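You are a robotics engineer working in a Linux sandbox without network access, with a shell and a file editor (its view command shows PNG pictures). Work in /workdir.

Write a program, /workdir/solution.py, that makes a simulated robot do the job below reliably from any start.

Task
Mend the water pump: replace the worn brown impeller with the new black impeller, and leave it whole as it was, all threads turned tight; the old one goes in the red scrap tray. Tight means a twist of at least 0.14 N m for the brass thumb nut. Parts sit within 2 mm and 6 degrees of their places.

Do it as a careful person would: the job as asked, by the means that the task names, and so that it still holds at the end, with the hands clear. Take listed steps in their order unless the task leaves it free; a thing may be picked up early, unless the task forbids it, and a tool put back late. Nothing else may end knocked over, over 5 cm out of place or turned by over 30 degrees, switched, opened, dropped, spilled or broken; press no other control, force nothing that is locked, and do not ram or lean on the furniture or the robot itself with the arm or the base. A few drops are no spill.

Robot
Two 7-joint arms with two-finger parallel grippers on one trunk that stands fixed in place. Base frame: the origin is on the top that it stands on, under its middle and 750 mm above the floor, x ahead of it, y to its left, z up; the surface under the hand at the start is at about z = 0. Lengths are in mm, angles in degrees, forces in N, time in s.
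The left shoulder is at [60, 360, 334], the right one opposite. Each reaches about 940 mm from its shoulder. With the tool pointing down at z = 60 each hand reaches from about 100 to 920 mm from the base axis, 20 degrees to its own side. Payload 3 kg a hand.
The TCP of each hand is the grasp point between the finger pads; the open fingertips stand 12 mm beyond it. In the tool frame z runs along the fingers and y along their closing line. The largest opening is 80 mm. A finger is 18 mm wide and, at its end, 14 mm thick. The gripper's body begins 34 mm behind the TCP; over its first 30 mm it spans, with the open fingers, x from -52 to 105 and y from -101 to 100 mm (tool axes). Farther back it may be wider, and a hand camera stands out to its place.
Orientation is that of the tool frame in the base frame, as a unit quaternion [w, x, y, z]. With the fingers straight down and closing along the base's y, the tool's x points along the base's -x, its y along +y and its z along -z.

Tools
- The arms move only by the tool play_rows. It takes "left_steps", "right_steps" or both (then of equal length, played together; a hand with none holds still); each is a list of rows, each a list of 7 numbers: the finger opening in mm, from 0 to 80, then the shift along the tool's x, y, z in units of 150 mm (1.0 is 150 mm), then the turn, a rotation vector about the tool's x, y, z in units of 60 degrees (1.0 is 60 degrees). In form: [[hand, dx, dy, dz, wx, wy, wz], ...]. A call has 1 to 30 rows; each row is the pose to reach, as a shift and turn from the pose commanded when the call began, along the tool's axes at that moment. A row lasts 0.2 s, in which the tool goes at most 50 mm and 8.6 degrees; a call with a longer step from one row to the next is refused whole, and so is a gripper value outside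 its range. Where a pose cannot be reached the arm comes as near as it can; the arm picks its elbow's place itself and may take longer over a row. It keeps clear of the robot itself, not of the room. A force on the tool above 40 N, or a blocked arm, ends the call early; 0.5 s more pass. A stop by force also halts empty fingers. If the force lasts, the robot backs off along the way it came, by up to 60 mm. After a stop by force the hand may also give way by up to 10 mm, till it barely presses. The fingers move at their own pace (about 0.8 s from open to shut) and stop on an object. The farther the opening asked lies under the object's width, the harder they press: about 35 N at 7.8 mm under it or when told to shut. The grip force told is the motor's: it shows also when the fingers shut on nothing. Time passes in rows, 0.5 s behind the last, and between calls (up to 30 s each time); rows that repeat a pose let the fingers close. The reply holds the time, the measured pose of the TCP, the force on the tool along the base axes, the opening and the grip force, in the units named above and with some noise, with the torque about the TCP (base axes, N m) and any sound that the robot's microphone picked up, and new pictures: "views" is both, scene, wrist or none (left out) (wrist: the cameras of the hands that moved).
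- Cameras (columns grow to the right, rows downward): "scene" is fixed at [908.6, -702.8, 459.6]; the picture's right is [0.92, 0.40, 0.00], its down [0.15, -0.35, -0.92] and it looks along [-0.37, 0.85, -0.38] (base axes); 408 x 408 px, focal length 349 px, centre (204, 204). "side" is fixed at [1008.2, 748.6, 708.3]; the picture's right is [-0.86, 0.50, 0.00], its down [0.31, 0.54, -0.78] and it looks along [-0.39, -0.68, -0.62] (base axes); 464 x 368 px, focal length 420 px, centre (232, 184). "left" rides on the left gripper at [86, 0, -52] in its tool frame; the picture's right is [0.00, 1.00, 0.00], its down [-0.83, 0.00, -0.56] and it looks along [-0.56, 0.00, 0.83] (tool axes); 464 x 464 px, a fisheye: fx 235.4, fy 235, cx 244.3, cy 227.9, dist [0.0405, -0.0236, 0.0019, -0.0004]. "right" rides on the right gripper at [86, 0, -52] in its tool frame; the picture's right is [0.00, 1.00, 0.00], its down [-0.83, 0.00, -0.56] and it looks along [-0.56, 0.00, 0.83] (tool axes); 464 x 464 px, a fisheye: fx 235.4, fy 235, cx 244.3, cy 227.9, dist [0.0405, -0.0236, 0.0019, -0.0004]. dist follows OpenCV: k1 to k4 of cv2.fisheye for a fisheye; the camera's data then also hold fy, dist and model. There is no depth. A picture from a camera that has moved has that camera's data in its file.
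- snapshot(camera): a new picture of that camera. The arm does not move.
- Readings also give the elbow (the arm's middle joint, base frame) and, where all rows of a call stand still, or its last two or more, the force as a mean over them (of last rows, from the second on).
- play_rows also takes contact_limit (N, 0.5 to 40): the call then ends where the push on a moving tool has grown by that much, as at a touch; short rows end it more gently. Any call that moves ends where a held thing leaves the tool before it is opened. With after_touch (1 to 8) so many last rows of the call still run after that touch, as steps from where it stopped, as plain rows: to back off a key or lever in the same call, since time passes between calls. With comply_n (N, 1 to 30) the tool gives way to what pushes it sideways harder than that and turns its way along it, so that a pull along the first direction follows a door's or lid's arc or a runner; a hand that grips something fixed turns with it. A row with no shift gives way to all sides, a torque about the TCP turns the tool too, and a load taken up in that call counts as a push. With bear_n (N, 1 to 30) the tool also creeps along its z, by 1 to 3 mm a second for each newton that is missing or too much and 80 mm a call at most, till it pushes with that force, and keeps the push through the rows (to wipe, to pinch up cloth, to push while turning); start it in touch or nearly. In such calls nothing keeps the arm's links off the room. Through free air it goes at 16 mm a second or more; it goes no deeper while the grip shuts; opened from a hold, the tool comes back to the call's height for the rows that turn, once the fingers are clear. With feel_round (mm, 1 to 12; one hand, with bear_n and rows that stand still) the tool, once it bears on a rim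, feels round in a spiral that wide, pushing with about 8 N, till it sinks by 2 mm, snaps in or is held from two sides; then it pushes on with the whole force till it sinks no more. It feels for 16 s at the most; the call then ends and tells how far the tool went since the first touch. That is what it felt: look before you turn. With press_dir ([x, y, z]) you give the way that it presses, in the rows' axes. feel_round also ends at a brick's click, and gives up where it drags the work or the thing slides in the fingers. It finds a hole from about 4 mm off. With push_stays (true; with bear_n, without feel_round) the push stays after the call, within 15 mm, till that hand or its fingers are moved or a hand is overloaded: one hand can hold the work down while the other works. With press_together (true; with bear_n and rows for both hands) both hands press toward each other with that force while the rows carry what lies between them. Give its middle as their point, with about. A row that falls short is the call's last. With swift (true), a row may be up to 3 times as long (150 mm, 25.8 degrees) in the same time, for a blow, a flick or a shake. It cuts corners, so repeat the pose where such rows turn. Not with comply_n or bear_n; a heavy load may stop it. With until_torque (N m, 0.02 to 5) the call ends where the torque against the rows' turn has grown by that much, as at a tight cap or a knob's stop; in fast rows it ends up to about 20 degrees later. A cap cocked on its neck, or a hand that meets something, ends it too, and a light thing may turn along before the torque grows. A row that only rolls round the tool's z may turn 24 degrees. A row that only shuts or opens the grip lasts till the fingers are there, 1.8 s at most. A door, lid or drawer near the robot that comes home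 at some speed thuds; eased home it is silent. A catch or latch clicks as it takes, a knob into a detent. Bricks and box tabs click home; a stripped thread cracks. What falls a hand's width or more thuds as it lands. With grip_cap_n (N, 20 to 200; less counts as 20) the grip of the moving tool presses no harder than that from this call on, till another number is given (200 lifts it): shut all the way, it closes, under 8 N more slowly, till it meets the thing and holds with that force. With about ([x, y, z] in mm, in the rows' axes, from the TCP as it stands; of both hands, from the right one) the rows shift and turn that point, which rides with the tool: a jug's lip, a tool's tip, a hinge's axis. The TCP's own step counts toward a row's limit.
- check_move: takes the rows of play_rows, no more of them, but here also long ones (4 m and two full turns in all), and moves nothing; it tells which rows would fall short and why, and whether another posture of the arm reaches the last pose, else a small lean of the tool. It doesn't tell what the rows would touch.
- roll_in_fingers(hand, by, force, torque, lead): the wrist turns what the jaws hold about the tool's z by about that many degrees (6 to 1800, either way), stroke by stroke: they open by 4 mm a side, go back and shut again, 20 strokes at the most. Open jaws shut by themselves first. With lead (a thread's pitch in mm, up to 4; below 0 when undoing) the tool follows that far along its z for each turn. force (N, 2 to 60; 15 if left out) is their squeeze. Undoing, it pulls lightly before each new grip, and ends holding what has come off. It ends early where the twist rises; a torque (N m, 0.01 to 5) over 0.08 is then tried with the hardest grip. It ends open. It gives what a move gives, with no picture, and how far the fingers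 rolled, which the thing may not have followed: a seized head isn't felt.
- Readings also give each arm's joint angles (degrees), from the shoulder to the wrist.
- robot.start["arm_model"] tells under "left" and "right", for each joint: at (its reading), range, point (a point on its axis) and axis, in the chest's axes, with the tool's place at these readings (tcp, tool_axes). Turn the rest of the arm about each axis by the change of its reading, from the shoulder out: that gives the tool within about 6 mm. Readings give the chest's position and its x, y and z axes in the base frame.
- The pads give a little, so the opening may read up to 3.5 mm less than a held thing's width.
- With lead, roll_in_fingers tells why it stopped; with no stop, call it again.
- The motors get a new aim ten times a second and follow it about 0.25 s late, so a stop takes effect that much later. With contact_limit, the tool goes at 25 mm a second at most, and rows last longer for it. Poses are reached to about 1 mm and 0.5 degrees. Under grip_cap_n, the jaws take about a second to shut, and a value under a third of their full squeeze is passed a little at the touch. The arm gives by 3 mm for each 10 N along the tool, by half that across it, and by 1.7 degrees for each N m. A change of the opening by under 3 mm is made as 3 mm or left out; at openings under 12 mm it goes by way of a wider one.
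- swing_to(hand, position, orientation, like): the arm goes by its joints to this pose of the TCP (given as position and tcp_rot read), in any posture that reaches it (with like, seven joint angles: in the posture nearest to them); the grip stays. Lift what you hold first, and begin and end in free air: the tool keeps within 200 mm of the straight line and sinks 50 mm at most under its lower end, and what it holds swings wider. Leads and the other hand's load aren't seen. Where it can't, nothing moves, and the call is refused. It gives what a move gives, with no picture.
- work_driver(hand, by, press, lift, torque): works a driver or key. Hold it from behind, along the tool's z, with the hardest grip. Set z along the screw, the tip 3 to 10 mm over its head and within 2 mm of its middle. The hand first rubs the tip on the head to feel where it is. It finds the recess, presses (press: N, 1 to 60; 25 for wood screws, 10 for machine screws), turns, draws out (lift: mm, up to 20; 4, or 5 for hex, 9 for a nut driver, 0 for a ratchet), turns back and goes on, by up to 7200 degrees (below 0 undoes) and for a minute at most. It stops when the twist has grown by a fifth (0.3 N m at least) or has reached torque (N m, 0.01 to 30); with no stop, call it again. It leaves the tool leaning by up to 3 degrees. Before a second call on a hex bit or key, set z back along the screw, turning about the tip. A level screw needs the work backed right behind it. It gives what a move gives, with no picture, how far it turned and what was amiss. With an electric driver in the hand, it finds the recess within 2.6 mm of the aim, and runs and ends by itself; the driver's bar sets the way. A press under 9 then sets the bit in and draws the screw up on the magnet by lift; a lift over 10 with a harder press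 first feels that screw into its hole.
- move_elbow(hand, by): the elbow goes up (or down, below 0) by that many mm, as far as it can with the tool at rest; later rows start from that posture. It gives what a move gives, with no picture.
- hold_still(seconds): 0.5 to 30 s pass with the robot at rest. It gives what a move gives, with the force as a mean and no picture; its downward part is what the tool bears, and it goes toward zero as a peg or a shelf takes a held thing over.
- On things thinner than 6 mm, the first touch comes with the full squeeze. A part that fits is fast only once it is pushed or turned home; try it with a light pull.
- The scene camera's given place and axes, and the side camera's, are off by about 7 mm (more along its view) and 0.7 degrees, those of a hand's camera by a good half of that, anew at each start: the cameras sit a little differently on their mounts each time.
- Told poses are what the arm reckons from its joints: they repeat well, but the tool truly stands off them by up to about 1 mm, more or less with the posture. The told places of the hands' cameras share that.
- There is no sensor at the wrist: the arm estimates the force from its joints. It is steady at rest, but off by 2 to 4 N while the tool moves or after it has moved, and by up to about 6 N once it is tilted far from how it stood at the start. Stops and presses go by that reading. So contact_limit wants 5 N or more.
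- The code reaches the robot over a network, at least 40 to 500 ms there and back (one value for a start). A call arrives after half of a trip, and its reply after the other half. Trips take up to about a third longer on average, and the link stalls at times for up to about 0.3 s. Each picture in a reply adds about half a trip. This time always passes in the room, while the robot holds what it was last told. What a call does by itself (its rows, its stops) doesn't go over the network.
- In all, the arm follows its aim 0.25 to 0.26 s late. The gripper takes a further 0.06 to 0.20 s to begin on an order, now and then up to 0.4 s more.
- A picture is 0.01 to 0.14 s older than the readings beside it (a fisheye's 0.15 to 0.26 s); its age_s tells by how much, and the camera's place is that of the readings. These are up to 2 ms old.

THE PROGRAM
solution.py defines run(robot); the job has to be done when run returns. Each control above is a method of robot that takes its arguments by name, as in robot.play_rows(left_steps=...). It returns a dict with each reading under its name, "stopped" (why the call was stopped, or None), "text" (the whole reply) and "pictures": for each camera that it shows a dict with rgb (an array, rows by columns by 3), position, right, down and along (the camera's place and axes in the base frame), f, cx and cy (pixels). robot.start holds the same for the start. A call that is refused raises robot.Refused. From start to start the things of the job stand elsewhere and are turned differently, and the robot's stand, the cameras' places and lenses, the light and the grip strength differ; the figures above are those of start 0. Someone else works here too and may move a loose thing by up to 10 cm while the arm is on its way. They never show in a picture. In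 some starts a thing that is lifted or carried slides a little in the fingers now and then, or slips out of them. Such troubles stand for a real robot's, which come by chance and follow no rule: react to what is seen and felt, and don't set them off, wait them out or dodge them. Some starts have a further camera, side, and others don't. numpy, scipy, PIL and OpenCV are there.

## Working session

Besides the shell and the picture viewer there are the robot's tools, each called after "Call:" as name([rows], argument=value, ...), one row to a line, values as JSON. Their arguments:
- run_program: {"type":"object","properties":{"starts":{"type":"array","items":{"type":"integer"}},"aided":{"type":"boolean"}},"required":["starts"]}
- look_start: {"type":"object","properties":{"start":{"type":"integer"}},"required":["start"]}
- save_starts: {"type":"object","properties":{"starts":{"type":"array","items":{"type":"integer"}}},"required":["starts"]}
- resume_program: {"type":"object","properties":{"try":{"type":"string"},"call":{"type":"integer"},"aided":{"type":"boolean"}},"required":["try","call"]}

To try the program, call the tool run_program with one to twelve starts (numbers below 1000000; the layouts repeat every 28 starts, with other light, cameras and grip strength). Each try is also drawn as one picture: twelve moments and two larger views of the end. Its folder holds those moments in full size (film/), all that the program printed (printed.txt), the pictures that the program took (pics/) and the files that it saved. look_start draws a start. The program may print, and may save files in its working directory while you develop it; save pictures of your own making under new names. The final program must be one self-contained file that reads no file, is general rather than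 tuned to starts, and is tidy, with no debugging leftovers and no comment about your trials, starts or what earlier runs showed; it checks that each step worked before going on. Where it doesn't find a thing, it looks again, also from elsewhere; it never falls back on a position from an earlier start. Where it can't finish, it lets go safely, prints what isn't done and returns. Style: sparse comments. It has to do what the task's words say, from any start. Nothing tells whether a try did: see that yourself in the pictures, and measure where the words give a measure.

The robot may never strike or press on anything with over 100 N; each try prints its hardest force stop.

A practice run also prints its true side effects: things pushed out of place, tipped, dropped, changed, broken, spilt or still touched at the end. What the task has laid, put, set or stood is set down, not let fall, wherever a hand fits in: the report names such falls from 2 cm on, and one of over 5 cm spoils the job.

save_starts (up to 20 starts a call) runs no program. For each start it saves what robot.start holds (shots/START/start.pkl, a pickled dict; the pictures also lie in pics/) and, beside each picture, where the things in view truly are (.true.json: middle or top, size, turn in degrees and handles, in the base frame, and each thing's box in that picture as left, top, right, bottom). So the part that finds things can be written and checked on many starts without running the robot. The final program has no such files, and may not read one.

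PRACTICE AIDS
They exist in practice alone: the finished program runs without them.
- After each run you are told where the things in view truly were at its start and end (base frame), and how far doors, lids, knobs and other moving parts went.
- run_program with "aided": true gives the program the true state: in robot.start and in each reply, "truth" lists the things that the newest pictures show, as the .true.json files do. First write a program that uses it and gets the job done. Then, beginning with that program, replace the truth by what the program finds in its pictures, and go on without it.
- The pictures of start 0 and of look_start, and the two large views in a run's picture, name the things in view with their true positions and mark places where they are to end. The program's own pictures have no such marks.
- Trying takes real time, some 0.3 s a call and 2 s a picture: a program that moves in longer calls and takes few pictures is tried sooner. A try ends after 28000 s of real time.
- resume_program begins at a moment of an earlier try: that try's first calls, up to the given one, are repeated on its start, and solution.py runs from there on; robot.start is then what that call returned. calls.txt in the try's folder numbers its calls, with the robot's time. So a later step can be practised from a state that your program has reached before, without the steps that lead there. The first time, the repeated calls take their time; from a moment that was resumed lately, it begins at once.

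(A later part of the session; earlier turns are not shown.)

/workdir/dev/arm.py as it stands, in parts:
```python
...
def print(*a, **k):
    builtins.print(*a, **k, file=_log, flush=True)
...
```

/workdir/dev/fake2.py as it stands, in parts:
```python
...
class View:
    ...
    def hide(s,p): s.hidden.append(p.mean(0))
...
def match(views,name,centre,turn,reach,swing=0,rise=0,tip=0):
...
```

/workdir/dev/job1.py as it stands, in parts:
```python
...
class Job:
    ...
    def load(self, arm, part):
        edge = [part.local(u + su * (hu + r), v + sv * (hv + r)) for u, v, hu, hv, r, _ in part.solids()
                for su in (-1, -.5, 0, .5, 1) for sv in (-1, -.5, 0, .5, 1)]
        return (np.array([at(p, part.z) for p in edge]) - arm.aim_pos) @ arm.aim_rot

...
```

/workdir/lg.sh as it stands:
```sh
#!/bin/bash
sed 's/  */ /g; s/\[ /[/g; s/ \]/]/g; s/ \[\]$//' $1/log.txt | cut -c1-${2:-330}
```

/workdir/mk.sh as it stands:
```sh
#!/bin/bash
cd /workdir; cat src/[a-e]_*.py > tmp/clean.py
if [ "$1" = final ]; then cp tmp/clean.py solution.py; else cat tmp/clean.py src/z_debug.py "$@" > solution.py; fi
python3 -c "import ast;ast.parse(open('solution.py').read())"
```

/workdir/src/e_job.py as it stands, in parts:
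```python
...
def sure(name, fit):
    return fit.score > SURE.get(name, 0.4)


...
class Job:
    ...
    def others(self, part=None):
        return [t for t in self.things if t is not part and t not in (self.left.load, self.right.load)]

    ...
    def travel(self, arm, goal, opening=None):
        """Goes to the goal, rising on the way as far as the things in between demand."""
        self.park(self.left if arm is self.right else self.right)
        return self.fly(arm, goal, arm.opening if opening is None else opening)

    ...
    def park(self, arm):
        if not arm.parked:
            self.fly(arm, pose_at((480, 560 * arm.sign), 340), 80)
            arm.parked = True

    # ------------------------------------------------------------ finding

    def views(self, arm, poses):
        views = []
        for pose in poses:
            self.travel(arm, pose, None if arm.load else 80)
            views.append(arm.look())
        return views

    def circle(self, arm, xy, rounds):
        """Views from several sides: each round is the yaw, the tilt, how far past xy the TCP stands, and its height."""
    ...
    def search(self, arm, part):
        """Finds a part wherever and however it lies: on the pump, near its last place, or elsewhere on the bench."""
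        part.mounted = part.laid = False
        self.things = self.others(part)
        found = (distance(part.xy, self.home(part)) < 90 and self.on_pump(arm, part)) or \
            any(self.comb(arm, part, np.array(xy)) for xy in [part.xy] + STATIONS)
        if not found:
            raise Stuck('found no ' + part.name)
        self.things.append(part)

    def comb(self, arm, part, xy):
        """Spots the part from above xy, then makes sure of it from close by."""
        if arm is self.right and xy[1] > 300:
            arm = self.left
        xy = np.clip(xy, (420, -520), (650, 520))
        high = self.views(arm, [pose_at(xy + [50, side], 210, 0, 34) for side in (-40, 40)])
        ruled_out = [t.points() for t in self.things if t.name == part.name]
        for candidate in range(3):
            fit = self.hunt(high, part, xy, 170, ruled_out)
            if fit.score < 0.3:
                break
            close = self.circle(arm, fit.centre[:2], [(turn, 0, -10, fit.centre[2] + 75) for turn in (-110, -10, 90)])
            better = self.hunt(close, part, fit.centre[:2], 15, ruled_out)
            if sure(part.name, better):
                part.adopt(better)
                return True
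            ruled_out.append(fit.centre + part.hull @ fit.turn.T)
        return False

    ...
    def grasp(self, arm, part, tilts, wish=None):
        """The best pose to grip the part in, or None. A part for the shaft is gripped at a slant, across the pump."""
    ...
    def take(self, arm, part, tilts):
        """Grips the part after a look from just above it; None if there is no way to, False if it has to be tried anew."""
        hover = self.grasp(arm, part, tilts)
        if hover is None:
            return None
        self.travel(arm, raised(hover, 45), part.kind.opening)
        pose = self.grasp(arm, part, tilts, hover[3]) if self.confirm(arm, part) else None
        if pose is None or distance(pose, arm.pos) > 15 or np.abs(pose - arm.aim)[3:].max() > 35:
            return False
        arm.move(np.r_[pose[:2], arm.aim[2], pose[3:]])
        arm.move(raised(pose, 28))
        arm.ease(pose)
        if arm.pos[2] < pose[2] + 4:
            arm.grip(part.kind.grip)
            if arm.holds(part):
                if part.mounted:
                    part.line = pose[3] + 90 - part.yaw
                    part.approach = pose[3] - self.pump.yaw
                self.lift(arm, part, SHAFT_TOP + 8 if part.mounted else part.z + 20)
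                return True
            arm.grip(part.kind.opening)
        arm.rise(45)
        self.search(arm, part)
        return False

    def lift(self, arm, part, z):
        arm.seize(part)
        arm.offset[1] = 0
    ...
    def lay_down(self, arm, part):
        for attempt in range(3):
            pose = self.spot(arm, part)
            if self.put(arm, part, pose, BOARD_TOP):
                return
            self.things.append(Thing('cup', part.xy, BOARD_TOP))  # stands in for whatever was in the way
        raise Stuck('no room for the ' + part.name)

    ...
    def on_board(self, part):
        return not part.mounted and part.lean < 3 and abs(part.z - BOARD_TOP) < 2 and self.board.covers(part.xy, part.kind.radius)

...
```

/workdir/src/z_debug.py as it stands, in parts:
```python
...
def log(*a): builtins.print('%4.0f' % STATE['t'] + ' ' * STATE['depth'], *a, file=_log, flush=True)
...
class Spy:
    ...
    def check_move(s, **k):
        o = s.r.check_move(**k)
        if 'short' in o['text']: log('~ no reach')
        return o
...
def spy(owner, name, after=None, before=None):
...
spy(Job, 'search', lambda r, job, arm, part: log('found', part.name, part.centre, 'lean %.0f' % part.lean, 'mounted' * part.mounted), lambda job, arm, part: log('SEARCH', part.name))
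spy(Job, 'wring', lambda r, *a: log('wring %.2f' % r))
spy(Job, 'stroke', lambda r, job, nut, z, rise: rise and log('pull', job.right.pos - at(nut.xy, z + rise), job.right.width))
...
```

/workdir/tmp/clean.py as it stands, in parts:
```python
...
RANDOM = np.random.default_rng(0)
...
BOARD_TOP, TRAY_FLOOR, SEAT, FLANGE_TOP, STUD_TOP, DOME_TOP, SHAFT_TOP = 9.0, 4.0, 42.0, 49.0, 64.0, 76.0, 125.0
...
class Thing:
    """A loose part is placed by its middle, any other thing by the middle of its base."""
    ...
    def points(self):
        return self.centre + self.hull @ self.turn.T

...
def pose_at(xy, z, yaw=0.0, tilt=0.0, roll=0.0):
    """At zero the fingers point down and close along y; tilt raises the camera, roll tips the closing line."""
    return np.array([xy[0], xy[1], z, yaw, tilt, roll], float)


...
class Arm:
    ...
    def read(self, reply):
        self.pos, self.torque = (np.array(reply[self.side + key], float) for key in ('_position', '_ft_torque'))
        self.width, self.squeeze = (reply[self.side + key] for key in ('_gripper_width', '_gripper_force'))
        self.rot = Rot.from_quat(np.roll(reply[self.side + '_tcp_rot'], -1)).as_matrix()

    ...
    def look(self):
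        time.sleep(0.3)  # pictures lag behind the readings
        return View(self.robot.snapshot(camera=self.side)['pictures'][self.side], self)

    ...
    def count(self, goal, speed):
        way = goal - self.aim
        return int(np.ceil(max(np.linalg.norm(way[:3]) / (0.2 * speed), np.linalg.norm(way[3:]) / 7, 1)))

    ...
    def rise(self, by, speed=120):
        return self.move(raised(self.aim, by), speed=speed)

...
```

```bash
cd /workdir; grep -n " 58[0-9]\.[0-9] s" runs/019_start0/calls.txt | head -20; cat runs/019_start0/printed.txt | tail -5; python3 - <<'E'
import json
m=json.load(open('runs/019_start2/meta.json'))
for k in m[-6:]:
    print(k['n'],k['tag'],[round(x) for x in k['pos']])
    for t in k['truth']: print('    ',t['name'],t['centre'],t['yaw'],t['tilt'])
E
./lg.sh runs/019_start2 200 | head -30
```

```text
219:219 582.6 s play_rows
220:220 583.8 s play_rows
221:221 585.1 s play_rows
222:222 585.7 s snapshot
223:223 586.7 s check_move
224:224 587.0 s check_move
225:225 587.4 s check_move
226:226 587.7 s check_move
227:227 588.0 s check_move
228:228 588.5 s check_move
The pump is not mended: could not scrap the worn impeller
28 confirm take lay_out g [458, 7, 151]
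     water pump base [456.0, 7.0, 63.0] 26.0 0
     black impeller [697.0, -334.0, 20.0] 68.0 0
     cream pump housing [456.0, 6.0, 59.0] 26.0 0
     blue slinger ring [506.0, -345.0, 14.0] 0.0 0
     brass thumb nut [535.0, -395.0, 19.0] -85.0 0
     brass thumb nut [385.0, -394.0, 19.0] 103.0 0
     brass thumb nut [485.0, -395.0, 19.0] -22.0 0
     brass thumb nut [436.0, -395.0, 19.0] 88.0 0
     pump board [445.0, -300.0, 5.0] 90.0 0
     red scrap tray [563.0, 305.0, 15.0] 87.0 0
     new part board [645.0, -295.0, 11.0] 90.0 0
29 confirm put lay_down lay_out [397, -315, 88]
     water pump base [456.0, 7.0, 63.0] 26.0 0
     black impeller [697.0, -334.0, 20.0] 68.0 0
     cream pump housing [395.0, -314.0, 26.0] 0.0 0
     blue slinger ring [506.0, -345.0, 14.0] 0.0 0
     brass thumb nut [535.0, -395.0, 19.0] -85.0 0
     brass thumb nut [385.0, -394.0, 19.0] 103.0 0
     brass thumb nut [485.0, -395.0, 19.0] -22.0 0
     brass thumb nut [436.0, -395.0, 19.0] 88.0 0
     pump board [445.0, -300.0, 5.0] 90.0 0
     new part board [645.0, -295.0, 11.0] 90.0 0
30 confirm take lay_out g [458, 6, 144]
     water pump base [456.0, 7.0, 63.0] 26.0 0
     steel liner cup [456.0, 6.0, 54.0] 26.0 0
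     black impeller [697.0, -334.0, 20.0] 68.0 0
     cream pump housing [395.0, -314.0, 26.0] 0.0 0
     blue slinger ring [506.0, -345.0, 14.0] 0.0 0
     brass thumb nut [535.0, -395.0, 19.0] -85.0 0
     brass thumb nut [385.0, -394.0, 19.0] 103.0 0
     brass thumb nut [485.0, -395.0, 19.0] -22.0 0
     brass thumb nut [436.0, -395.0, 19.0] 88.0 0
     pump board [445.0, -300.0, 5.0] 90.0 0
     red scrap tray [563.0, 305.0, 15.0] 87.0 0
31 confirm put lay_down lay_out [500, -262, 76]
     water pump base [456.0, 7.0, 63.0] 26.0 0
     steel liner cup [500.0, -261.0, 22.0] 5.0 0
     black impeller [697.0, -334.0, 20.0] 68.0 0
     cream pump housing [375.0, -249.0, 26.0] 0.0 0
     blue slinger ring [506.0, -345.0, 14.0] 0.0 0
     brass thumb nut [535.0, -395.0, 19.0] -85.0 0
     brass thumb nut [385.0, -394.0, 19.0] 103.0 0
     brass thumb nut [485.0, -395.0, 19.0] -22.0 0
     brass thumb nut [436.0, -395.0, 19.0] 88.0 0
     worn brown impeller [456.0, 7.0, 53.0] 26.0 0
     pump board [445.0, -300.0, 5.0] 90.0 0
     new part board [645.0, -295.0, 11.0] 90.0 0
32 confirm work run run [456, 6, 152]
     water pump base [456.0, 7.0, 63.0] 26.0 0
     steel liner cup [500.0, -261.0, 22.0] 5.0 0
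     black impeller [697.0, -334.0, 20.0] 68.0 0
     cream pump housing [375.0, -249.0, 26.0] 0.0 0
     blue slinger ring [506.0, -345.0, 14.0] 0.0 0
     brass thumb nut [535.0, -395.0, 19.0] -85.0 0
     brass thumb nut [385.0, -394.0, 19.0] 103.0 0
     brass thumb nut [485.0, -395.0, 19.0] -22.0 0
     brass thumb nut [436.0, -395.0, 19.0] 88.0 0
     worn brown impeller [456.0, 7.0, 53.0] 26.0 0
     pump board [445.0, -300.0, 5.0] 90.0 0
33 confirm take lay_out g [458, 7, 106]
     water pump base [456.0, 7.0, 63.0] 26.0 0
     steel liner cup [500.0, -261.0, 22.0] 5.0 0
     black impeller [697.0, -334.0, 20.0] 68.0 0
     cream pump housing [375.0, -249.0, 26.0] 0.0 0
     blue slinger ring [506.0, -345.0, 14.0] 0.0 0
     brass thumb nut [535.0, -395.0, 19.0] -85.0 0
     brass thumb nut [385.0, -394.0, 19.0] 103.0 0
     brass thumb nut [485.0, -395.0, 19.0] -22.0 0
     brass thumb nut [436.0, -395.0, 19.0] 88.0 0
     worn brown impeller [456.0, 7.0, 53.0] 26.0 0
     pump board [445.0, -300.0, 5.0] 90.0 0
     red scrap tray [563.0, 305.0, 15.0] 87.0 0
 8 . #3 pump 0.83 d [-78.8 -36.4 0.] err [-4.8 -3.4] yaw 0.3
 28 calibrate True [2.6 3.3 0. -0.5 0.2 0.1] err [0.5 0.3] yaw 0.4
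 44 . #7 tray 0.86 d [32.5 -73.6 0.] err [-0.5 1.4]
 66 calibrate True [0.1 -5.9 -4.9 0.2 -0. 0.3] err [-0.3 -0.7] yaw -0.1
 66 . #10 housing 0.48 d [0.5 0.4 0.] err [0.2 -0.4 0.] yaw -1.1
 66 . #10 housing 0.38 d [0.3 0.2 0.] err [0. -0.6 0.] yaw -179.9
 84 . #11 board 0.81 d [-85.2 20.3 0.] err [-0.2 0.3]
 90 . #12 small board 0.77 d [114. 24.5 0.] err [-1. -0.5]
 90 SEARCH new impeller
 98 . #14 hunt new impeller 0.77 [696.1 -334.1 11.] lean 0 err [-0.9 -0.1 -9.] yaw -0.3
 125 . #17 hunt new impeller 0.66 [696.5 -333.8 18.2] lean 1 err [-0.5 0.2 -1.8] yaw -0.3
 125 found new impeller [696.5 -333.8 18.2] lean 1 
 125 LAY_OUT nut
 140 . #18 pump 0.66 d [-0.2 0.2 0.] err [-0.5 -0.5] yaw 0.1
 140 . #18 nut 0.76 d [0.8 -0.1 0.] err [-0.2 -0.7 -0.]
 195 pull [0.2 0.5 -0.7] 21.1
 207 ease [0.2 0.4 1.5] [-0.3 0.6 1.] w 21.1 34.6
 210 . #19 nut 0.60 d [-2.1 -0.6 0.] err [-2.1 0.1 0.]
 210 LAY_OUT nut
 219 . #20 pump 0.62 d [0.1 0.3 0.] err [-0.4 -0.2] yaw -0.3
 219 . #20 nut 0.75 d [0.6 0.4 0.] err [-0.5 0.4 -0.]
 273 pull [0.2 -0.2 0.3] 20.0
 287 ease [0.1 -0. 3.3] [0.6 0.4 -1.] w 20.0 33.9
 289 . #21 nut 0.58 d [-2.2 -0.6 0.] err [-2.3 -0.3 0.]
 289 LAY_OUT nut
 294 . #22 pump 0.69 d [0.4 0.1 0.] err [0. -0.1] yaw 0.1
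 294 . #22 nut 0.75 d [-1. 0.1 0.] err [-1.5 0. -0.]
 347 pull [-0.2 -0.5 -0.1] 21.1
 357 ease [0.7 -0. 1.1] [0.4 0.4 -0.2] w 21.1 33.8
 359 . #23 nut 0.58 d [-1.5 -0.6 0.] err [-2. -0.3 0.]
```

```bash
cd /workdir; ls runs | cut -d_ -f1 | sort | uniq -c | tr '\n' ' '; ls dev; for r in runs/018_* runs/017_*; do echo $r; grep -i "impeller\|worn\|new" $r/log.txt | grep -i " w \|width" | head -5 | cut -c1-200; done 2>/dev/null | head -30; grep -n "impeller\|'worn'\|'new'" dev/job1.py | head -30
```

```text
      1 003       1 004       1 005       2 006       2 007       2 008       6 009       1 010       4 011       8 012       6 013       1 014       4 015       1 016       2 017       6 018       6 019 arm.py
e1.py
e10.py
e11.py
e12.py
e13.py
e2.py
e3.py
e4.py
e5.py
e6.py
e7.py
e8.py
e9.py
fake.py
fake2.py
job1.py
lib0.py
lib1.py
see.py
world.py
runs/018_start37
  took worn impeller t 675.0 p [500.1 -26.7  59.3] e [0.11 0.41 0.3 ] [ 0.15 -0.24  0.15] y 99/45 f [-0.6 -2.2  0.5] T [0.31 0.05 0.04] w 46.8 gf 34.9 q [-77 -73 116 103  29  69 -71]
  took worn impeller t 707.4 p [ 414.4 -181.1   25.8] e [-0.16  0.08 -0.2 ] [ 0.32 -0.03 -0.04] y 75/45 f [-0.3 -2.3  1.7] T [0.37 0.04 0.  ] w 39.3 gf 6.1 q [-75 -64 120 128  34  64 -61]
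  took new impeller t 769.4 p [ 689.9 -240.4   26.5] e [-0.05 -0.05  0.5 ] [-0.11 -0.12 -0.1 ] y 4/0 f [ 0.1 -1.4  0.3] T [0.18 0.   0.03] w 32.0 gf 30.3 q [-116  -72  117   99   74   62  -31]
  took new impeller t 779.6 p [ 690.2 -240.4   25.7] e [ 0.2 -0.4 -0.3] [-0.11 -0.12 -0.1 ] y 4/0 f [ 0.9 -0.2  1. ] T [0.04 0.2  0.06] w 31.7 gf 32.5 q [-116  -73  117   99   75   62  -31]
  took new impeller t 789.9 p [ 690.  -239.3   26.7] e [-0.15  0.55  0.7 ] [ 0.22  0.24 -0.1 ] y 4/0 f [ 0.2 -1.5  0.9] T [ 0.14  0.06 -0.05] w 31.5 gf 33.8 q [-116  -72  117   99   74   62  -31]
runs/018_start38
  took worn impeller t 651.4 p [504.5  -9.   58.4] e [ 0.06  0.11 -0.6 ] [0.05 0.1  0.35] y 99/45 f [-0.1  0.2 -0.5] T [-0.03  0.03 -0.18] w 46.8 gf 34.0 q [ 31  46  20  97 -47  81 -24]
  took worn impeller t 678.4 p [ 441.7 -122.5   25.7] e [0. 0. 0.] [0. 0. 0.] y 60/-0 f [ 0.  -0.5  0.5] T [-0.02  0.   -0.13] w 38.1 gf 7.4 q [ 18  24  10 144 -19  13 -15]
  took new impeller t 706.5 p [ 706.  -316.8   25.8] e [ 0.15 -0.1   0.8 ] [ 0.35 -0.07 -0.14] y 13/0 f [-0.2  1.   2.2] T [-0.04 -0.09 -0.21] w 32.3 gf 32.1 q [  2  44   2 103  -2  34  -8]
  took new impeller t 715.0 p [ 705.2 -316.9   24.8] e [ 0.1  0.2 -0.2] [-0.23 -0.03  0.1 ] y 13/0 f [ 0.3  0.7 -1.2] T [-0.18  0.05 -0.13] w 32.5 gf 32.0 q [  2  44   2 103  -2  34  -8]
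  took new impeller t 723.5 p [ 704.8 -317.    24.4] e [ 0.  -0.2  0.4] [ 0.01 -0.11  0.14] y 14/0 f [-1.3  2.1 -1.5] T [-0.11 -0.13 -0.19] w 32.5 gf 32.7 q [  2  44   2 103  -2  33  -9]
runs/018_start39
  took worn impeller t 762.1 p [456.5  33.1  58.9] e [-0.19  0.16 -0.1 ] [-0.07  0.19 -0.  ] y 70/45 f [-2.  -0.9 -1. ] T [ 0.02 -0.22  0.19] w 46.3 gf 40.4 q [ 32  54  23  82 -29  94  -5]
  took new impeller t 790.3 p [ 696.5 -293.    26.2] e [-0.2 -0.3  0.2] [ 0.08  0.24 -0.2 ] y 17/0 f [-1.3 -0.6 -0.7] T [ 0.11 -0.21 -0.07] w 31.2 gf 36.2 q [ -2  43   8 104 -10  34  -5]
  took new impeller t 798.9 p [ 697.4 -293.4   26.7] e [ 0.6  -0.15  0.7 ] [ 0.03 -0.23  0.25] y 17/0 f [-1.1 -0.9 -1.1] T [ 0.07 -0.15 -0.05] w 31.4 gf 34.4 q [ -2  43   8 104 -10  33  -5]
  took new impeller t 807.3 p [ 697.8 -293.7   25.9] e [ 0.45  0.45 -0.1 ] [ 0.02 -0.11 -0.32] y 17/0 f [-1.7 -0.9  0.5] T [ 0.1  -0.29 -0.04] w 31.0 gf 39.8 q [ -2  43   8 104 -10  33  -5]
  took new impeller t 815.8 p [ 696.8 -293.6   26. ] e [-0.3  0.1  0. ] [-0.02  0.11  0.19] y 18/0 f [-1.4 -1.4  0.7] T [ 0.1  -0.16  0.01] w 31.4 gf 35.4 q [ -2  43   8 104 -10  34  -6]
runs/018_start40
  took worn impeller t 669.9 p [453.6 110.1  59.4] e [-0.14  0.28  0.4 ] [ 0.04 -0.04  0.32] y 67/45 f [-0.8  0.  -0.2] T [-0.07  0.13  0.21] w 46.6 gf 38.3 q [ 52  64   2  57 -12 102 -11]
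  took worn impeller t 696.6 p [452.4 105.4 135.3] e [-0.14 -0.27  0.3 ] [-0.05 -0.1   0.36] y 67/45 f [-0.2  0.3  0. ] T [-0.11  0.05  0.21] w 47.4 gf 38.2 q [ 54  55   0  62 -10 106 -13]
  took new impeller t 723.4 p [ 648.9 -130.8   25.2] e [0.1  0.25 0.2 ] [-0.1  -0.24 -0.05] y 9/0 f [0.3 2.4 1.7] T [-0.2   0.01 -0.01] w 33.6 gf 36.5 q [ 33  42 -12 106  15  32   3]
  took new impeller t 732.5 p [ 649.2 -131.    25.3] e [ 0.   -0.05  0.3 ] [0.1  0.24 0.4 ] y 9/0 f [0.2 1.3 1.3] T [-0.17  0.06  0.05] w 33.3 gf 38.2 q [ 34  43 -12 106  16  33   1]
  took new impeller t 741.8 p [ 648.3 -131.3   24.1] e [ 0.05 -0.35  0.1 ] [-0.1  -0.24 -0.05] y 9/0 f [-0.4  1.9  0.9] T [-0.01  0.09  0.12] w 33.3 gf 37.4 q [ 34  43 -12 106  15  32   2]
runs/018_start41
  took worn impeller t 572.1 p [538.4  10.8  58.8] e [ 0.31  0.   -0.2 ] [0.18 0.01 0.17] y 85/45 f [1.2 1.8 0.4] T [-0.12  0.3  -0.05] w 46.7 gf 43.5 q [ 38  54  11  78 -34  89 -24]
  took worn impeller t 600.0 p [ 430.  -153.9   23.5] e [0. 0. 0.] [0. 0. 0.] y 16/0 f [-0.7  1.  -2.1] T [-0.21 -0.05  0.07] w 34.7 gf 25.2 q [ 25  22   3 149  -5   9  17]
  took worn impeller t 607.1 p [ 430.3 -152.9   23.5] e [ 0.2  0.5 -0.5] [ 0.23  0.03 -0.37] y 16/0 f [-0.1  0.6 -0.5] T [ 0.02 -0.19  0.17] w 38.4 gf 11.7 q [ 25  22   3 149  -5   9  17]
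   SLIP worn impeller t 607.6 p [ 430.3 -153.1   26.3] e [0. 0. 0.] [0. 0. 0.] y 16/-0 f [-0.2  0.3 -1.3] T [-0.02 -0.04  0.22] w 37.3 gf 4.1 q [ 25  21   3 149  -5   9  17]
  took new impeller t 620.4 p [ 677.9 -382.2   16.9] e [-0.3 -0.5 -0.1] [-0.13  0.1   0.1 ] y 13/0 f [ 0.3  0.  -0.3] T [-0.12  0.05 -0.05] w 31.3 gf 42.5 q [  0  41  -2 109   3  30 -17]
8:        'worn impeller': 'worn brown impeller', 'new impeller': 'black impeller', 'tray': 'red scrap tray', 'pump board': 'pump board', 'part board': 'new part board'}
9:SPOTS = {'ring': (60, -45), 'housing': (-50, -15), 'cup': (45, 38), 'worn impeller': (-40, 88), 'new impeller': (-40, 88)}
37:        if 'impeller' in thing.name: thing.yaw += 32
73:        return abs(arm.width - (2 * part.kind.radius - 1)) < 2.5 if 'impeller' not in part.name else 24 < arm.width < 50
169:            skew = wrap(part.yaw - self.pump.yaw - 90, 0, 60) if 'impeller' in part.name else 0
180:            if 'impeller' in part.name: yaws = lambda: self.free_yaws(arm, part, part.yaw + 90, 60)
313:        ring, housing, cup, worn, new, small = (Thing(n) for n in ('ring', 'housing', 'cup', 'worn impeller', 'new impeller', 'part board'))
```

```bash
cd /workdir; python3 - <<'E'
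import re
p='src/e_job.py'; s=open(p).read()
def rep(a,b):
    global s
    assert s.count(a)==1,(s.count(a),a); s=s.replace(a,b)
rep('''        self.park(self.left if arm is self.right else self.right)
        return self.fly''','''        self.make_way(arm)
        return self.fly''')
rep('''            arm.parked = True
''','''            arm.parked = True

    def make_way(self, arm):
        self.park(self.left if arm is self.right else self.right)
''')
rep('''            views.append(arm.look())
        return views''','''            views.append(arm.look())
            if arm.load:
                views[-1].hide(arm.load.points())
        return views''')
rep('''        self.things = self.others(part)
        found''','''        self.things = [thing for thing in self.things if thing is not part]
        found''')
rep('''    def comb(self, arm, part, xy):''','''    def review(self, arm):
        """Something was in the way: searches for whichever part has been moved from its place on the board."""
        views = self.views(arm, [pose_at(self.board.xy + [50, side], 190, 0, 34) for side in (-70, 70)])
        for part in self.others():
            if part.kind and part.laid and self.on_board(part) and not sure(part.name, match(views, part.name, part.centre, part.turn, 3)):
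                self.search(arm, part)

    def comb(self, arm, part, xy):''')
rep('''        hover = self.grasp(arm, part, tilts)
''','''        self.make_way(arm)
        hover = self.grasp(arm, part, tilts)
''')
rep('''        arm.rise(45)
        self.search(arm, part)
        return False

    def lift''','''        arm.rise(45)
        self.search(arm, part)
        self.review(self.right)
        return False

    def lift''')
rep('''            self.things.append(Thing('cup', part.xy, BOARD_TOP))  # stands in for whatever was in the way
''','''            part.spot = pose[:2] - self.board.xy + RANDOM.uniform(-40, 40, 2)
            self.review(arm)
''')
open(p,'w').write(s)
p='src/z_debug.py'; s=open(p).read()
rep("log('~ no reach')","log('~ no reach', o['text'][:160].replace('\\n', ' '))")
rep("spy(Job, 'wring'","spy(Job, 'review', before=lambda *a: log('REVIEW'))\nspy(Job, 'wring'")
open(p,'w').write(s)
E
./mk.sh; sed -n 1,200p dev/fake2.py
```

```text
# logic test: kinematic robot, vision replaced by truth; slips and moves by chance
import sys,pickle,copy,types,traceback,numpy as np
sys.path.insert(0,'/workdir'); from kin import layout
src=''.join(open(f'/workdir/src/{n}.py').read() for n in('a_base','b_world','c_see','d_arm','e_job')); open('/workdir/tmp/clean.py','w').write(src)
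exec(compile(src,'/workdir/tmp/clean.py','exec'))
time=types.SimpleNamespace(sleep=lambda s:0); np.set_printoptions(suppress=True,precision=1,linewidth=200)
class View:
    def __init__(s,p,arm): s.picture={'rgb':np.zeros((464,464,3))}; s.hidden=[]
    def hide(s,p): s.hidden.append(p.mean(0))
def scores(views,name,c,t,slack): return [match(views,name,c[0],t[0],3,3).score]
def calibrate(arm,views,pump): return True
def visible(t):
    if 'impeller' in t.name and t.mounted and W.get('cup').mounted: return False
    return not(t.name=='cup' and t.mounted and W.get('housing').mounted)
def match(views,name,centre,turn,reach,swing=0,rise=0,tip=0):
    for t in W.T:
        if t.name!=name.replace('open ','') or not visible(t): continue
        per={'housing':360,'nut':0,'ring':0,'cup':0,'worn impeller':60,'new impeller':60}.get(t.name,180)
        d=t.centre-centre; dy=wrap(t.yaw-bearing(turn[:,0]),0,per) if per else 0; a=t.turn[:,2]@turn[:,2]
        if t.name in('ring','new impeller'): a=abs(a)
        if t.lean>5 and t.kind: dy=0
        if max(abs(d[:2]))<reach+2 and abs(d[2])<rise+7 and abs(dy)<swing+5 and a>.95:
            return Fit(.7,centre+d*[1,1,rise>0]+G.normal(0,.3,3)*[1,1,rise>0],rotation(UP*dy)@turn)
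    return Fit(.1,centre,turn)
def hunt(views,part,things,xy,reach):
    for t in W.T:
        if t.name==part.name and max(abs(t.xy-xy))<reach and all(distance(h,t.xy)>8 for h in views[0].hidden): return Fit(.7,t.centre+G.normal(0,.3,3),t.turn.copy())
    return Fit(.1,at(xy,10),np.eye(3))
class World:
    class Refused(Exception): pass
    def get(s,n): return [t for t in s.T if t.name==n][0]
    def __init__(s,n,slip):
        s.start=pickle.load(open(f'/workdir/shots/{n}/start.pkl','rb')); d=layout(n); s.slip=slip; s.ev=[]; s.pics=0; s.moved=not slip
        mk=lambda k,name,dy=0:Thing(name,d[k]['centre'][:2],0,d[k]['yaw']+dy)
        p=s.pump=mk('water pump base','pump'); s.T=[p,mk('pump board','board',-90),mk('new part board','small board'),mk('red scrap tray','tray')]
        for name,h in [('ring',(0,0)),('housing',(0,0)),('cup',(0,0)),('worn impeller',(0,0))]+[('nut',h) for h in STUDS]:
            t=Thing(name,p.local(*h),KINDS[name].seat,p.yaw+30*('imp' in name)); t.mounted=True; t.tight=name=='nut'; s.T.append(t)
        t=mk('black impeller','new impeller',30); t.turn=rotation([d['black impeller']['tilt'],0,0])@t.turn; t.centre[2]=d['black impeller']['centre'][2]; s.T.append(t)
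        s.o={k:copy.copy(v) for k,v in s.start.items()}; s.held=None
        s.P={h:np.array(s.o[h+'_position'],float) for h in('left','right')}; s.R={h:Rot.from_quat(np.roll(s.o[h+'_tcp_rot'],-1)) for h in('left','right')}
    def snapshot(s,camera):
        s.pics+=1; s.o['t']+=1.5
        c=[t for t in s.T if t.kind and not t.mounted and t is not s.held and distance(t.xy,s.P[camera])<6 and t.name!='worn impeller']
        if c and not s.moved and G.random()<.1: s.moved=True; s.land(c[0],100,False); s.ev.append('moved '+c[0].name)
        return {'pictures':{camera:None}}
    def check_move(s,**k): s.o['t']+=.4; return {'text':'every row is in reach'}
    def axis(s,t): return [h for h in (STUDS if t.name=='nut' else [(0,0)]) if distance(s.pump.local(*h),t.xy)<2.5 and t.lean<8]
    def floor(s,t):
        if s.axis(t): return THREAD_START if t.name=='nut' else t.kind.seat
        return float(skyline([o for o in s.T if o is not t and (not o.kind or o.mounted)],t.xy[None],0)[0])
    def land(s,t,r,tumble):
        while True:
            t.centre=t.centre+at(G.uniform(-r,r,2),0); t.centre[0]=np.clip(t.centre[0],370,700)
            if all(distance(t.xy,o.xy)>o.kind.radius+t.kind.radius+35*('housing' in (t.name,o.name)) for o in s.T if o.kind and o is not t) and distance(t.xy,s.pump.xy)>125+40*(t.name=='housing'): break
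        lean=G.choice([0,20] if t.name=='housing' else [0,90,180]) if tumble else 0
        t.turn=rotation(UP*G.uniform(0,360))@rotation([lean,0,0])@rotation(UP*G.uniform(0,360)*(t.kind.period!=60)); t.centre=t.centre+UP*(s.floor(t)-t.z); return lean
    def play_rows(s,contact_limit=None,**k):
        h='left' if 'left_steps' in k else 'right'; rows=np.array(k[h+'_steps']); assert 0<len(rows)<=30; s.o['stopped']=None; s.o['text']=''; s.o[h+'_ft_torque']=[0,0,0]
        lp,lr=np.zeros(3),Rot.identity(); P0,R0=s.P[h],s.R[h]; s.o['t']+=.2*len(rows)+.8
        near=[t for t in s.T if t.name=='nut' and t.mounted and distance(t.xy,P0)<4 and P0[2]<80]
        if len(rows)==30 and rows[0][0]==24 and near and not near[0].tight: near[0].centre[2]=np.clip(near[0].centre[2]-1.7*np.sign(rows[1][2]),59,65.5)
        for r in rows:
            p,q=r[1:4]*150,Rot.from_rotvec(r[4:]*60,degrees=True)
            assert np.linalg.norm(p-lp)<=50 and np.degrees((lr.inv()*q).magnitude())<=8.6,(p,lp,r); turn=(lr.inv()*q).as_rotvec()[2]; lp,lr=p,q
            s.P[h],s.R[h]=P0+R0.apply(p),R0*q; w=r[0]; t=s.held; M=s.R[h].as_matrix()
            if t is not None and w>t.kind.grip+1:
                s.held=None; f=s.floor(t); t.mounted=bool(s.axis(t))
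                if not(t.name=='nut' and t.mounted and t.z<f):
                    if t.z-f>8: s.ev.append('FALL %s %.0f'%(t.name,t.z-f))
                    t.settle(f)
            elif t is None and w in(0,25,35):
                c=[t for t in s.T if t.kind and t.kind.grip==w and distance(t.xy,s.P[h])<12 and abs(t.centre[2]+5-s.P[h][2])<14 and visible(t)]
                if c: t=s.held=c[-1] if len(c)==1 else max(c,key=lambda t:t.centre[2]); s.off=(t.centre-s.P[h])@M; s.tw=M.T@t.turn
            t=s.held
            if t is None:
                bad=lowest([o for o in s.T if distance(o.xy,s.P[h])>14 or not o.kind],np.r_[s.P[h],Rot.from_matrix(M*[-1,1,-1]).as_euler('ZXY',degrees=True)[[0,2,1]]],hand_points(w),0)-s.P[h][2]
                if bad>1 and not any(e.startswith('HIT') for e in s.ev[-1:]): s.ev.append('HIT %.0f %s'%(bad,s.P[h]))
                continue
            if t.name=='nut' and t.mounted and t.z<55:
                s.P[h]=at(s.P[h],min(s.P[h][2],76))
                if turn<-.01: t.tight=False
                if turn>.01 and t.z<49.1: t.tight=True; s.o[h+'_ft_torque']=[0,0,.3]
                continue
            t.centre,t.turn=s.P[h]+M@s.off,M@s.tw; f=s.floor(t)
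            if t.z>f+2: t.mounted=False
            if t.z<f-1.5 and np.linalg.norm(p)>0:
                s.P[h]=s.P[h]+UP*(f-t.z); t.centre=s.P[h]+M@s.off; s.o['stopped']='touch'
                if not contact_limit and not s.axis(t): s.ev.append('RAM '+t.name)
                break
            if not t.mounted and G.random()<s.slip:
                s.held=None; s.o['stopped']='left'; s.o['text']='the held thing left the tool'
                if s.axis(t): t.settle(f); t.mounted=True; s.ev.append('back '+t.name)
                else: s.ev.append('drop %s %d'%(t.name,s.land(t,60,True)))
                break
        s.o[h+'_position']=list(s.P[h]); s.o[h+'_tcp_rot']=list(np.roll(s.R[h].as_quat(),1)); s.o[h+'_gripper_width']=1.7*s.held.kind.radius if s.held else w; s.o[h+'_gripper_force']=20*(s.held is not None)
        return dict(s.o)
for n in eval(sys.argv[1]):
    G=np.random.default_rng(n); W=World(n%28,float(sys.argv[2]))
    try: run(W)
    except Exception: print(traceback.format_exc()[-700:])
    ok=all(t.mounted and t.z<t.kind.seat+1 and (t.name!='nut' or t.tight) and (t.name!='housing' or abs(wrap(t.yaw-W.pump.yaw))<3) for t in W.T if t.kind and t.name!='worn impeller') and W.get('tray').covers(W.get('worn impeller').xy,10)
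    print(n,'OK ' if ok else 'BAD','t %.0f pics %d'%(W.o['t'],W.pics),W.ev,flush=True)
```

```bash
cd /workdir; sed -i 's/if part.kind and part.laid and self.on_board(part) and not/if part.kind and self.on_board(part) and not/' src/e_job.py; ./mk.sh; python3 dev/fake2.py "range(3)" 0.004
```

```text
0 OK  t 1073 pics 79 ['drop ring 0', 'back nut']
1 OK  t 1019 pics 77 ['moved housing', 'back housing']
The pump is not mended: could not take off the nut
2 BAD t 419 pics 60 ['drop nut 90']
```

Call:
run_program(starts=[0,2,5,12,19,21], aided=true)

```text
start 0: the program ran to its end; ended at 1595 s after 708 calls; force stops 0; side effects: none; picture: runs/020_start0/film.png
truly, at the start (base frame, mm): water pump base middle [440.0, 137.0, 63.0], turned 139.0 degrees; black impeller middle [695.0, -199.0, 20.0], turned -130.0 degrees; cream pump housing middle [440.0, 137.0, 59.0], turned 139.0 degrees; blue slinger ring middle [440.0, 137.0, 81.0], turned 139.0 degrees; brass thumb nut middle [451.0, 74.0, 59.0], turned 139.0 degrees; brass thumb nut middle [376.0, 139.0, 59.0], turned 139.0 degrees; brass thumb nut middle [504.0, 134.0, 59.0], turned 139.0 degrees; brass thumb nut middle [428.0, 200.0, 59.0], turned 139.0 degrees; red scrap tray top [538.0, 387.0, 4.0], turned 91.0 degrees; red scrap tray middle [538.0, 387.0, 15.0], turned 91.0 degrees; pump board middle [445.0, -200.0, 5.0], turned 90.0 degrees; water pump leaflet middle [183.0, -18.0, 133.0], turned 88.0 degrees; used spark plug middle [426.0, 745.0, 45.0], turned 0.0 degrees; used spark plug middle [390.0, 745.0, 45.0], turned 0.0 degrees; spark plug block middle [426.0, 745.0, 15.0], turned 0.0 degrees; new part board middle [648.0, -199.0, 11.0], turned 88.0 degrees
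truly, at the end (base frame, mm): water pump base middle [438.0, 137.0, 63.0], turned 139.0 degrees; black impeller middle [438.0, 137.0, 53.0], turned 77.0 degrees; cream pump housing middle [438.0, 137.0, 58.0], turned 139.0 degrees; blue slinger ring middle [438.0, 137.0, 80.0], turned 141.0 degrees; brass thumb nut middle [450.0, 74.0, 59.0], turned 11.0 degrees; brass thumb nut middle [375.0, 139.0, 59.0], turned 154.0 degrees; brass thumb nut middle [502.0, 134.0, 59.0], turned -94.0 degrees; brass thumb nut middle [427.0, 200.0, 59.0], turned 70.0 degrees; worn brown impeller middle [538.0, 388.0, 15.0], turned 60.0 degrees; red scrap tray top [538.0, 387.0, 4.0], turned 91.0 degrees; used spark plug middle [426.0, 745.0, 45.0], turned 0.0 degrees; used spark plug middle [390.0, 745.0, 45.0], turned 0.0 degrees; red scrap tray middle [538.0, 387.0, 15.0], turned 91.0 degrees; spark plug block middle [426.0, 745.0, 15.0], turned 0.0 degrees; trolling motor tiller middle [344.0, -813.0, 56.0], turned to -35.0 degrees (shut -35.0, open 35.0)
truly, parts that move: trolling motor tiller turns from -35 (shut) to 35 (open) degrees: -35 at the start, -35 to -35 on the way, -35 at the end

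start 2: the program ran to its end; ended at 1323 s after 594 calls; force stops 0; side effects: none; picture: runs/020_start2/film.png
truly, at the start (base frame, mm): water pump base middle [456.0, 7.0, 63.0], turned 26.0 degrees; black impeller middle [697.0, -334.0, 20.0], turned 68.0 degrees; cream pump housing middle [456.0, 7.0, 59.0], turned 26.0 degrees; blue slinger ring middle [456.0, 7.0, 81.0], turned 26.0 degrees; brass thumb nut middle [394.0, 21.0, 59.0], turned 26.0 degrees; brass thumb nut middle [484.0, 64.0, 59.0], turned 26.0 degrees; brass thumb nut middle [429.0, -51.0, 59.0], turned 26.0 degrees; brass thumb nut middle [519.0, -7.0, 59.0], turned 26.0 degrees; red scrap tray top [563.0, 305.0, 4.0], turned 87.0 degrees; red scrap tray middle [563.0, 305.0, 15.0], turned 87.0 degrees; pump board middle [445.0, -300.0, 5.0], turned 90.0 degrees; new part board middle [645.0, -295.0, 11.0], turned 90.0 degrees
truly, at the end (base frame, mm): water pump base middle [455.0, 7.0, 63.0], turned 27.0 degrees; black impeller middle [455.0, 7.0, 53.0], turned 26.0 degrees; cream pump housing middle [456.0, 7.0, 58.0], turned 27.0 degrees; blue slinger ring middle [454.0, 7.0, 80.0], turned 12.0 degrees; brass thumb nut middle [392.0, 20.0, 59.0], turned -175.0 degrees; brass thumb nut middle [482.0, 65.0, 59.0], turned -1.0 degrees; brass thumb nut middle [428.0, -51.0, 59.0], turned 83.0 degrees; brass thumb nut middle [518.0, -7.0, 59.0], turned 146.0 degrees; worn brown impeller middle [563.0, 306.0, 15.0], turned 60.0 degrees; red scrap tray top [563.0, 305.0, 4.0], turned 87.0 degrees; used spark plug middle [426.0, 645.0, 45.0], turned 0.0 degrees; used spark plug middle [390.0, 645.0, 45.0], turned 0.0 degrees; spark plug block middle [426.0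, 645.0, 15.0], turned 0.0 degrees; plug tester hood middle [182.0, 750.0, 127.0], turned to -0.0 degrees (shut 0.0, open 100.0); invoice pad middle [480.0, 800.0, 4.0], turned 90.0 degrees; spark plug tester test key middle [266.0, 772.0, 50.0], slid to -0.0 (shut 0.0, open 2.0)
truly, parts that move: plug tester hood turns from 0 (shut) to 100 (open) degrees: -0 at the start, -0 to -0 on the way, -0 at the end; spark plug tester test key slides from 0 (shut) to 2 (open) mm: -0 at the start, -0 to -0 on the way, -0 at the end

start 5: the program ran to its end; ended at 2164 s after 997 calls; force stops 0; side effects: none; picture: runs/020_start5/film.png
truly, at the start (base frame, mm): water pump base middle [517.0, 7.0, 63.0], turned 102.0 degrees; black impeller middle [709.0, -291.0, 20.0], turned -85.0 degrees; cream pump housing middle [517.0, 7.0, 59.0], turned 102.0 degrees; blue slinger ring middle [517.0, 7.0, 81.0], turned 102.0 degrees; brass thumb nut middle [489.0, -51.0, 59.0], turned 102.0 degrees; brass thumb nut middle [467.0, 47.0, 59.0], turned 102.0 degrees; brass thumb nut middle [567.0, -33.0, 59.0], turned 102.0 degrees; brass thumb nut middle [545.0, 64.0, 59.0], turned 102.0 degrees; red scrap tray top [552.0, 231.0, 4.0], turned 89.0 degrees; red scrap tray middle [552.0, 231.0, 15.0], turned 89.0 degrees; pump board middle [445.0, -350.0, 5.0], turned 90.0 degrees; new part board middle [662.0, -334.0, 11.0], turned 84.0 degrees; used spark plug middle [426.0, 595.0, 45.0], turned 0.0 degrees
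truly, at the end (base frame, mm): water pump base middle [514.0, 3.0, 63.0], turned 103.0 degrees; black impeller middle [513.0, 3.0, 53.0], turned -16.0 degrees; cream pump housing middle [514.0, 3.0, 58.0], turned 102.0 degrees; blue slinger ring middle [513.0, 4.0, 80.0], turned 103.0 degrees; brass thumb nut middle [486.0, -54.0, 59.0], turned 107.0 degrees; brass thumb nut middle [463.0, 43.0, 59.0], turned 156.0 degrees; brass thumb nut middle [564.0, -36.0, 59.0], turned -23.0 degrees; brass thumb nut middle [541.0, 61.0, 59.0], turned -11.0 degrees; worn brown impeller middle [548.0, 233.0, 15.0], turned 60.0 degrees; red scrap tray top [552.0, 231.0, 4.0], turned 89.0 degrees; used spark plug middle [426.0, 595.0, 45.0], turned 0.0 degrees; used spark plug middle [390.0, 595.0, 45.0], turned 0.0 degrees; spark plug block middle [426.0, 595.0, 15.0], turned 0.0 degrees; invoice pad middle [480.0, 750.0, 4.0], turned 90.0 degrees; plug tester hood middle [182.0, 700.0, 127.0], turned to -0.0 degrees (shut 0.0, open 100.0); spark plug tester test key middle [266.0, 722.0, 50.0], slid to -0.0 (shut 0.0, open 2.0)
truly, parts that move: plug tester hood turns from 0 (shut) to 100 (open) degrees: -0 at the start, -0 to -0 on the way, -0 at the end; spark plug tester test key slides from 0 (shut) to 2 (open) mm: -0 at the start, -0 to -0 on the way, -0 at the end

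start 12: the program ran to its end; ended at 1191 s after 608 calls; force stops 0; side effects: none; picture: runs/020_start12/film.png
truly, at the start (base frame, mm): water pump base middle [455.0, 109.0, 63.0], turned 65.0 degrees; black impeller middle [649.0, -131.0, 19.0], turned 127.0 degrees; cream pump housing middle [455.0, 109.0, 59.0], turned 65.0 degrees; blue slinger ring middle [455.0, 109.0, 81.0], turned 65.0 degrees; brass thumb nut middle [397.0, 80.0, 59.0], turned 65.0 degrees; brass thumb nut middle [439.0, 171.0, 59.0], turned 65.0 degrees; brass thumb nut middle [470.0, 47.0, 59.0], turned 65.0 degrees; brass thumb nut middle [512.0, 138.0, 59.0], turned 65.0 degrees; red scrap tray top [536.0, 440.0, 4.0], turned 91.0 degrees; new part board middle [657.0, -197.0, 11.0], turned 91.0 degrees; pump board middle [445.0, -200.0, 5.0], turned 90.0 degrees; red scrap tray middle [536.0, 440.0, 15.0], turned 91.0 degrees
truly, at the end (base frame, mm): water pump base middle [454.0, 107.0, 63.0], turned 65.0 degrees; black impeller middle [454.0, 107.0, 53.0], turned -171.0 degrees; cream pump housing middle [454.0, 107.0, 58.0], turned 65.0 degrees; blue slinger ring middle [453.0, 107.0, 80.0], turned 143.0 degrees; brass thumb nut middle [396.0, 79.0, 59.0], turned -140.0 degrees; brass thumb nut middle [439.0, 170.0, 59.0], turned -85.0 degrees; brass thumb nut middle [469.0, 45.0, 59.0], turned -52.0 degrees; brass thumb nut middle [511.0, 136.0, 59.0], turned -168.0 degrees; worn brown impeller middle [537.0, 440.0, 15.0], turned 60.0 degrees; red scrap tray top [537.0, 440.0, 4.0], turned 91.0 degrees; red scrap tray middle [537.0, 440.0, 15.0], turned 91.0 degrees; used spark plug middle [426.0, 745.0, 45.0], turned 0.0 degrees; used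 spark plug middle [390.0, 745.0, 45.0], turned 0.0 degrees; spark plug block middle [426.0, 745.0, 15.0], turned 0.0 degrees; trolling motor tiller middle [344.0, -813.0, 56.0], turned to -35.0 degrees (shut -35.0, open 35.0)
truly, parts that move: trolling motor tiller turns from -35 (shut) to 35 (open) degrees: -35 at the start, -35 to -35 on the way, -35 at the end

start 19: the program ran to its end; ended at 1821 s after 942 calls; force stops 0; side effects: none; picture: runs/020_start19/film.png
truly, at the start (base frame, mm): water pump base middle [552.0, 125.0, 63.0], turned 36.0 degrees; black impeller middle [653.0, -137.0, 20.0], turned -156.0 degrees; cream pump housing middle [552.0, 125.0, 59.0], turned 36.0 degrees; blue slinger ring middle [552.0, 125.0, 81.0], turned 36.0 degrees; brass thumb nut middle [488.0, 128.0, 59.0], turned 36.0 degrees; brass thumb nut middle [569.0, 187.0, 59.0], turned 36.0 degrees; brass thumb nut middle [535.0, 63.0, 59.0], turned 36.0 degrees; brass thumb nut middle [616.0, 122.0, 59.0], turned 36.0 degrees; red scrap tray top [553.0, 413.0, 4.0], turned 91.0 degrees; new part board middle [655.0, -196.0, 11.0], turned 93.0 degrees; pump board middle [441.0, -208.0, 5.0], turned 90.0 degrees; red scrap tray middle [553.0, 413.0, 15.0], turned 91.0 degrees
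truly, at the end (base frame, mm): water pump base middle [551.0, 123.0, 63.0], turned 36.0 degrees; black impeller middle [551.0, 123.0, 53.0], turned 39.0 degrees; cream pump housing middle [551.0, 123.0, 58.0], turned 36.0 degrees; blue slinger ring middle [551.0, 123.0, 80.0], turned -157.0 degrees; brass thumb nut middle [487.0, 127.0, 59.0], turned -101.0 degrees; brass thumb nut middle [568.0, 185.0, 59.0], turned -152.0 degrees; brass thumb nut middle [534.0, 62.0, 60.0], turned -151.0 degrees; brass thumb nut middle [615.0, 120.0, 59.0], turned 5.0 degrees; worn brown impeller middle [556.0, 413.0, 15.0], turned -120.0 degrees; red scrap tray top [553.0, 413.0, 4.0], turned 91.0 degrees; used spark plug middle [426.0, 745.0, 45.0], turned 0.0 degrees; used spark plug middle [390.0, 745.0, 45.0], turned 0.0 degrees; red scrap tray middle [553.0, 413.0, 15.0], turned 91.0 degrees; spark plug block middle [426.0, 745.0, 15.0], turned 0.0 degrees; trolling motor tiller middle [344.0, -813.0, 56.0], turned to -35.0 degrees (shut -35.0, open 35.0)
truly, parts that move: trolling motor tiller turns from -35 (shut) to 35 (open) degrees: -35 at the start, -35 to -35 on the way, -35 at the end

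start 21: the program ran to its end; ended at 1089 s after 573 calls; force stops 0; side effects: none; picture: runs/020_start21/film.png
truly, at the start (base frame, mm): water pump base middle [527.0, -85.0, 63.0], turned 72.0 degrees; black impeller middle [707.0, -451.0, 17.0], turned -81.0 degrees; cream pump housing middle [527.0, -85.0, 59.0], turned 72.0 degrees; blue slinger ring middle [527.0, -85.0, 81.0], turned 72.0 degrees; brass thumb nut middle [473.0, -120.0, 59.0], turned 72.0 degrees; brass thumb nut middle [504.0, -25.0, 59.0], turned 72.0 degrees; brass thumb nut middle [550.0, -145.0, 59.0], turned 72.0 degrees; brass thumb nut middle [580.0, -50.0, 59.0], turned 72.0 degrees; red scrap tray top [548.0, 230.0, 4.0], turned 90.0 degrees; new part board middle [645.0, -395.0, 11.0], turned 90.0 degrees; pump board middle [445.0, -400.0, 5.0], turned 90.0 degrees; red scrap tray middle [548.0, 230.0, 15.0], turned 90.0 degrees
truly, at the end (base frame, mm): water pump base middle [526.0, -85.0, 63.0], turned 72.0 degrees; black impeller middle [526.0, -85.0, 53.0], turned -45.0 degrees; cream pump housing middle [525.0, -85.0, 59.0], turned 72.0 degrees; blue slinger ring middle [526.0, -85.0, 81.0], turned 72.0 degrees; brass thumb nut middle [473.0, -120.0, 59.0], turned 177.0 degrees; brass thumb nut middle [504.0, -25.0, 60.0], turned -19.0 degrees; brass thumb nut middle [549.0, -145.0, 59.0], turned 177.0 degrees; brass thumb nut middle [580.0, -50.0, 59.0], turned -1.0 degrees; worn brown impeller middle [543.0, 231.0, 15.0], turned 60.0 degrees; red scrap tray top [548.0, 230.0, 4.0], turned 90.0 degrees; used spark plug middle [426.0, 545.0, 45.0], turned 0.0 degrees; used spark plug middle [390.0, 545.0, 45.0], turned 0.0 degrees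; spark plug block middle [426.0, 545.0, 15.0], turned 0.0 degrees; invoice pad middle [480.0, 700.0, 4.0], turned 90.0 degrees; pump board middle [445.0, -400.0, 5.0], turned 90.0 degrees; plug tester hood middle [182.0, 650.0, 127.0], turned to -0.0 degrees (shut 0.0, open 100.0)
truly, parts that move: plug tester hood turns from 0 (shut) to 100 (open) degrees: -0 at the start, -0 to -0 on the way, -0 at the end; spark plug tester test key slides from 0 (shut) to 2 (open) mm: -0 at the start, -0 to -0 on the way, -0 at the end
```

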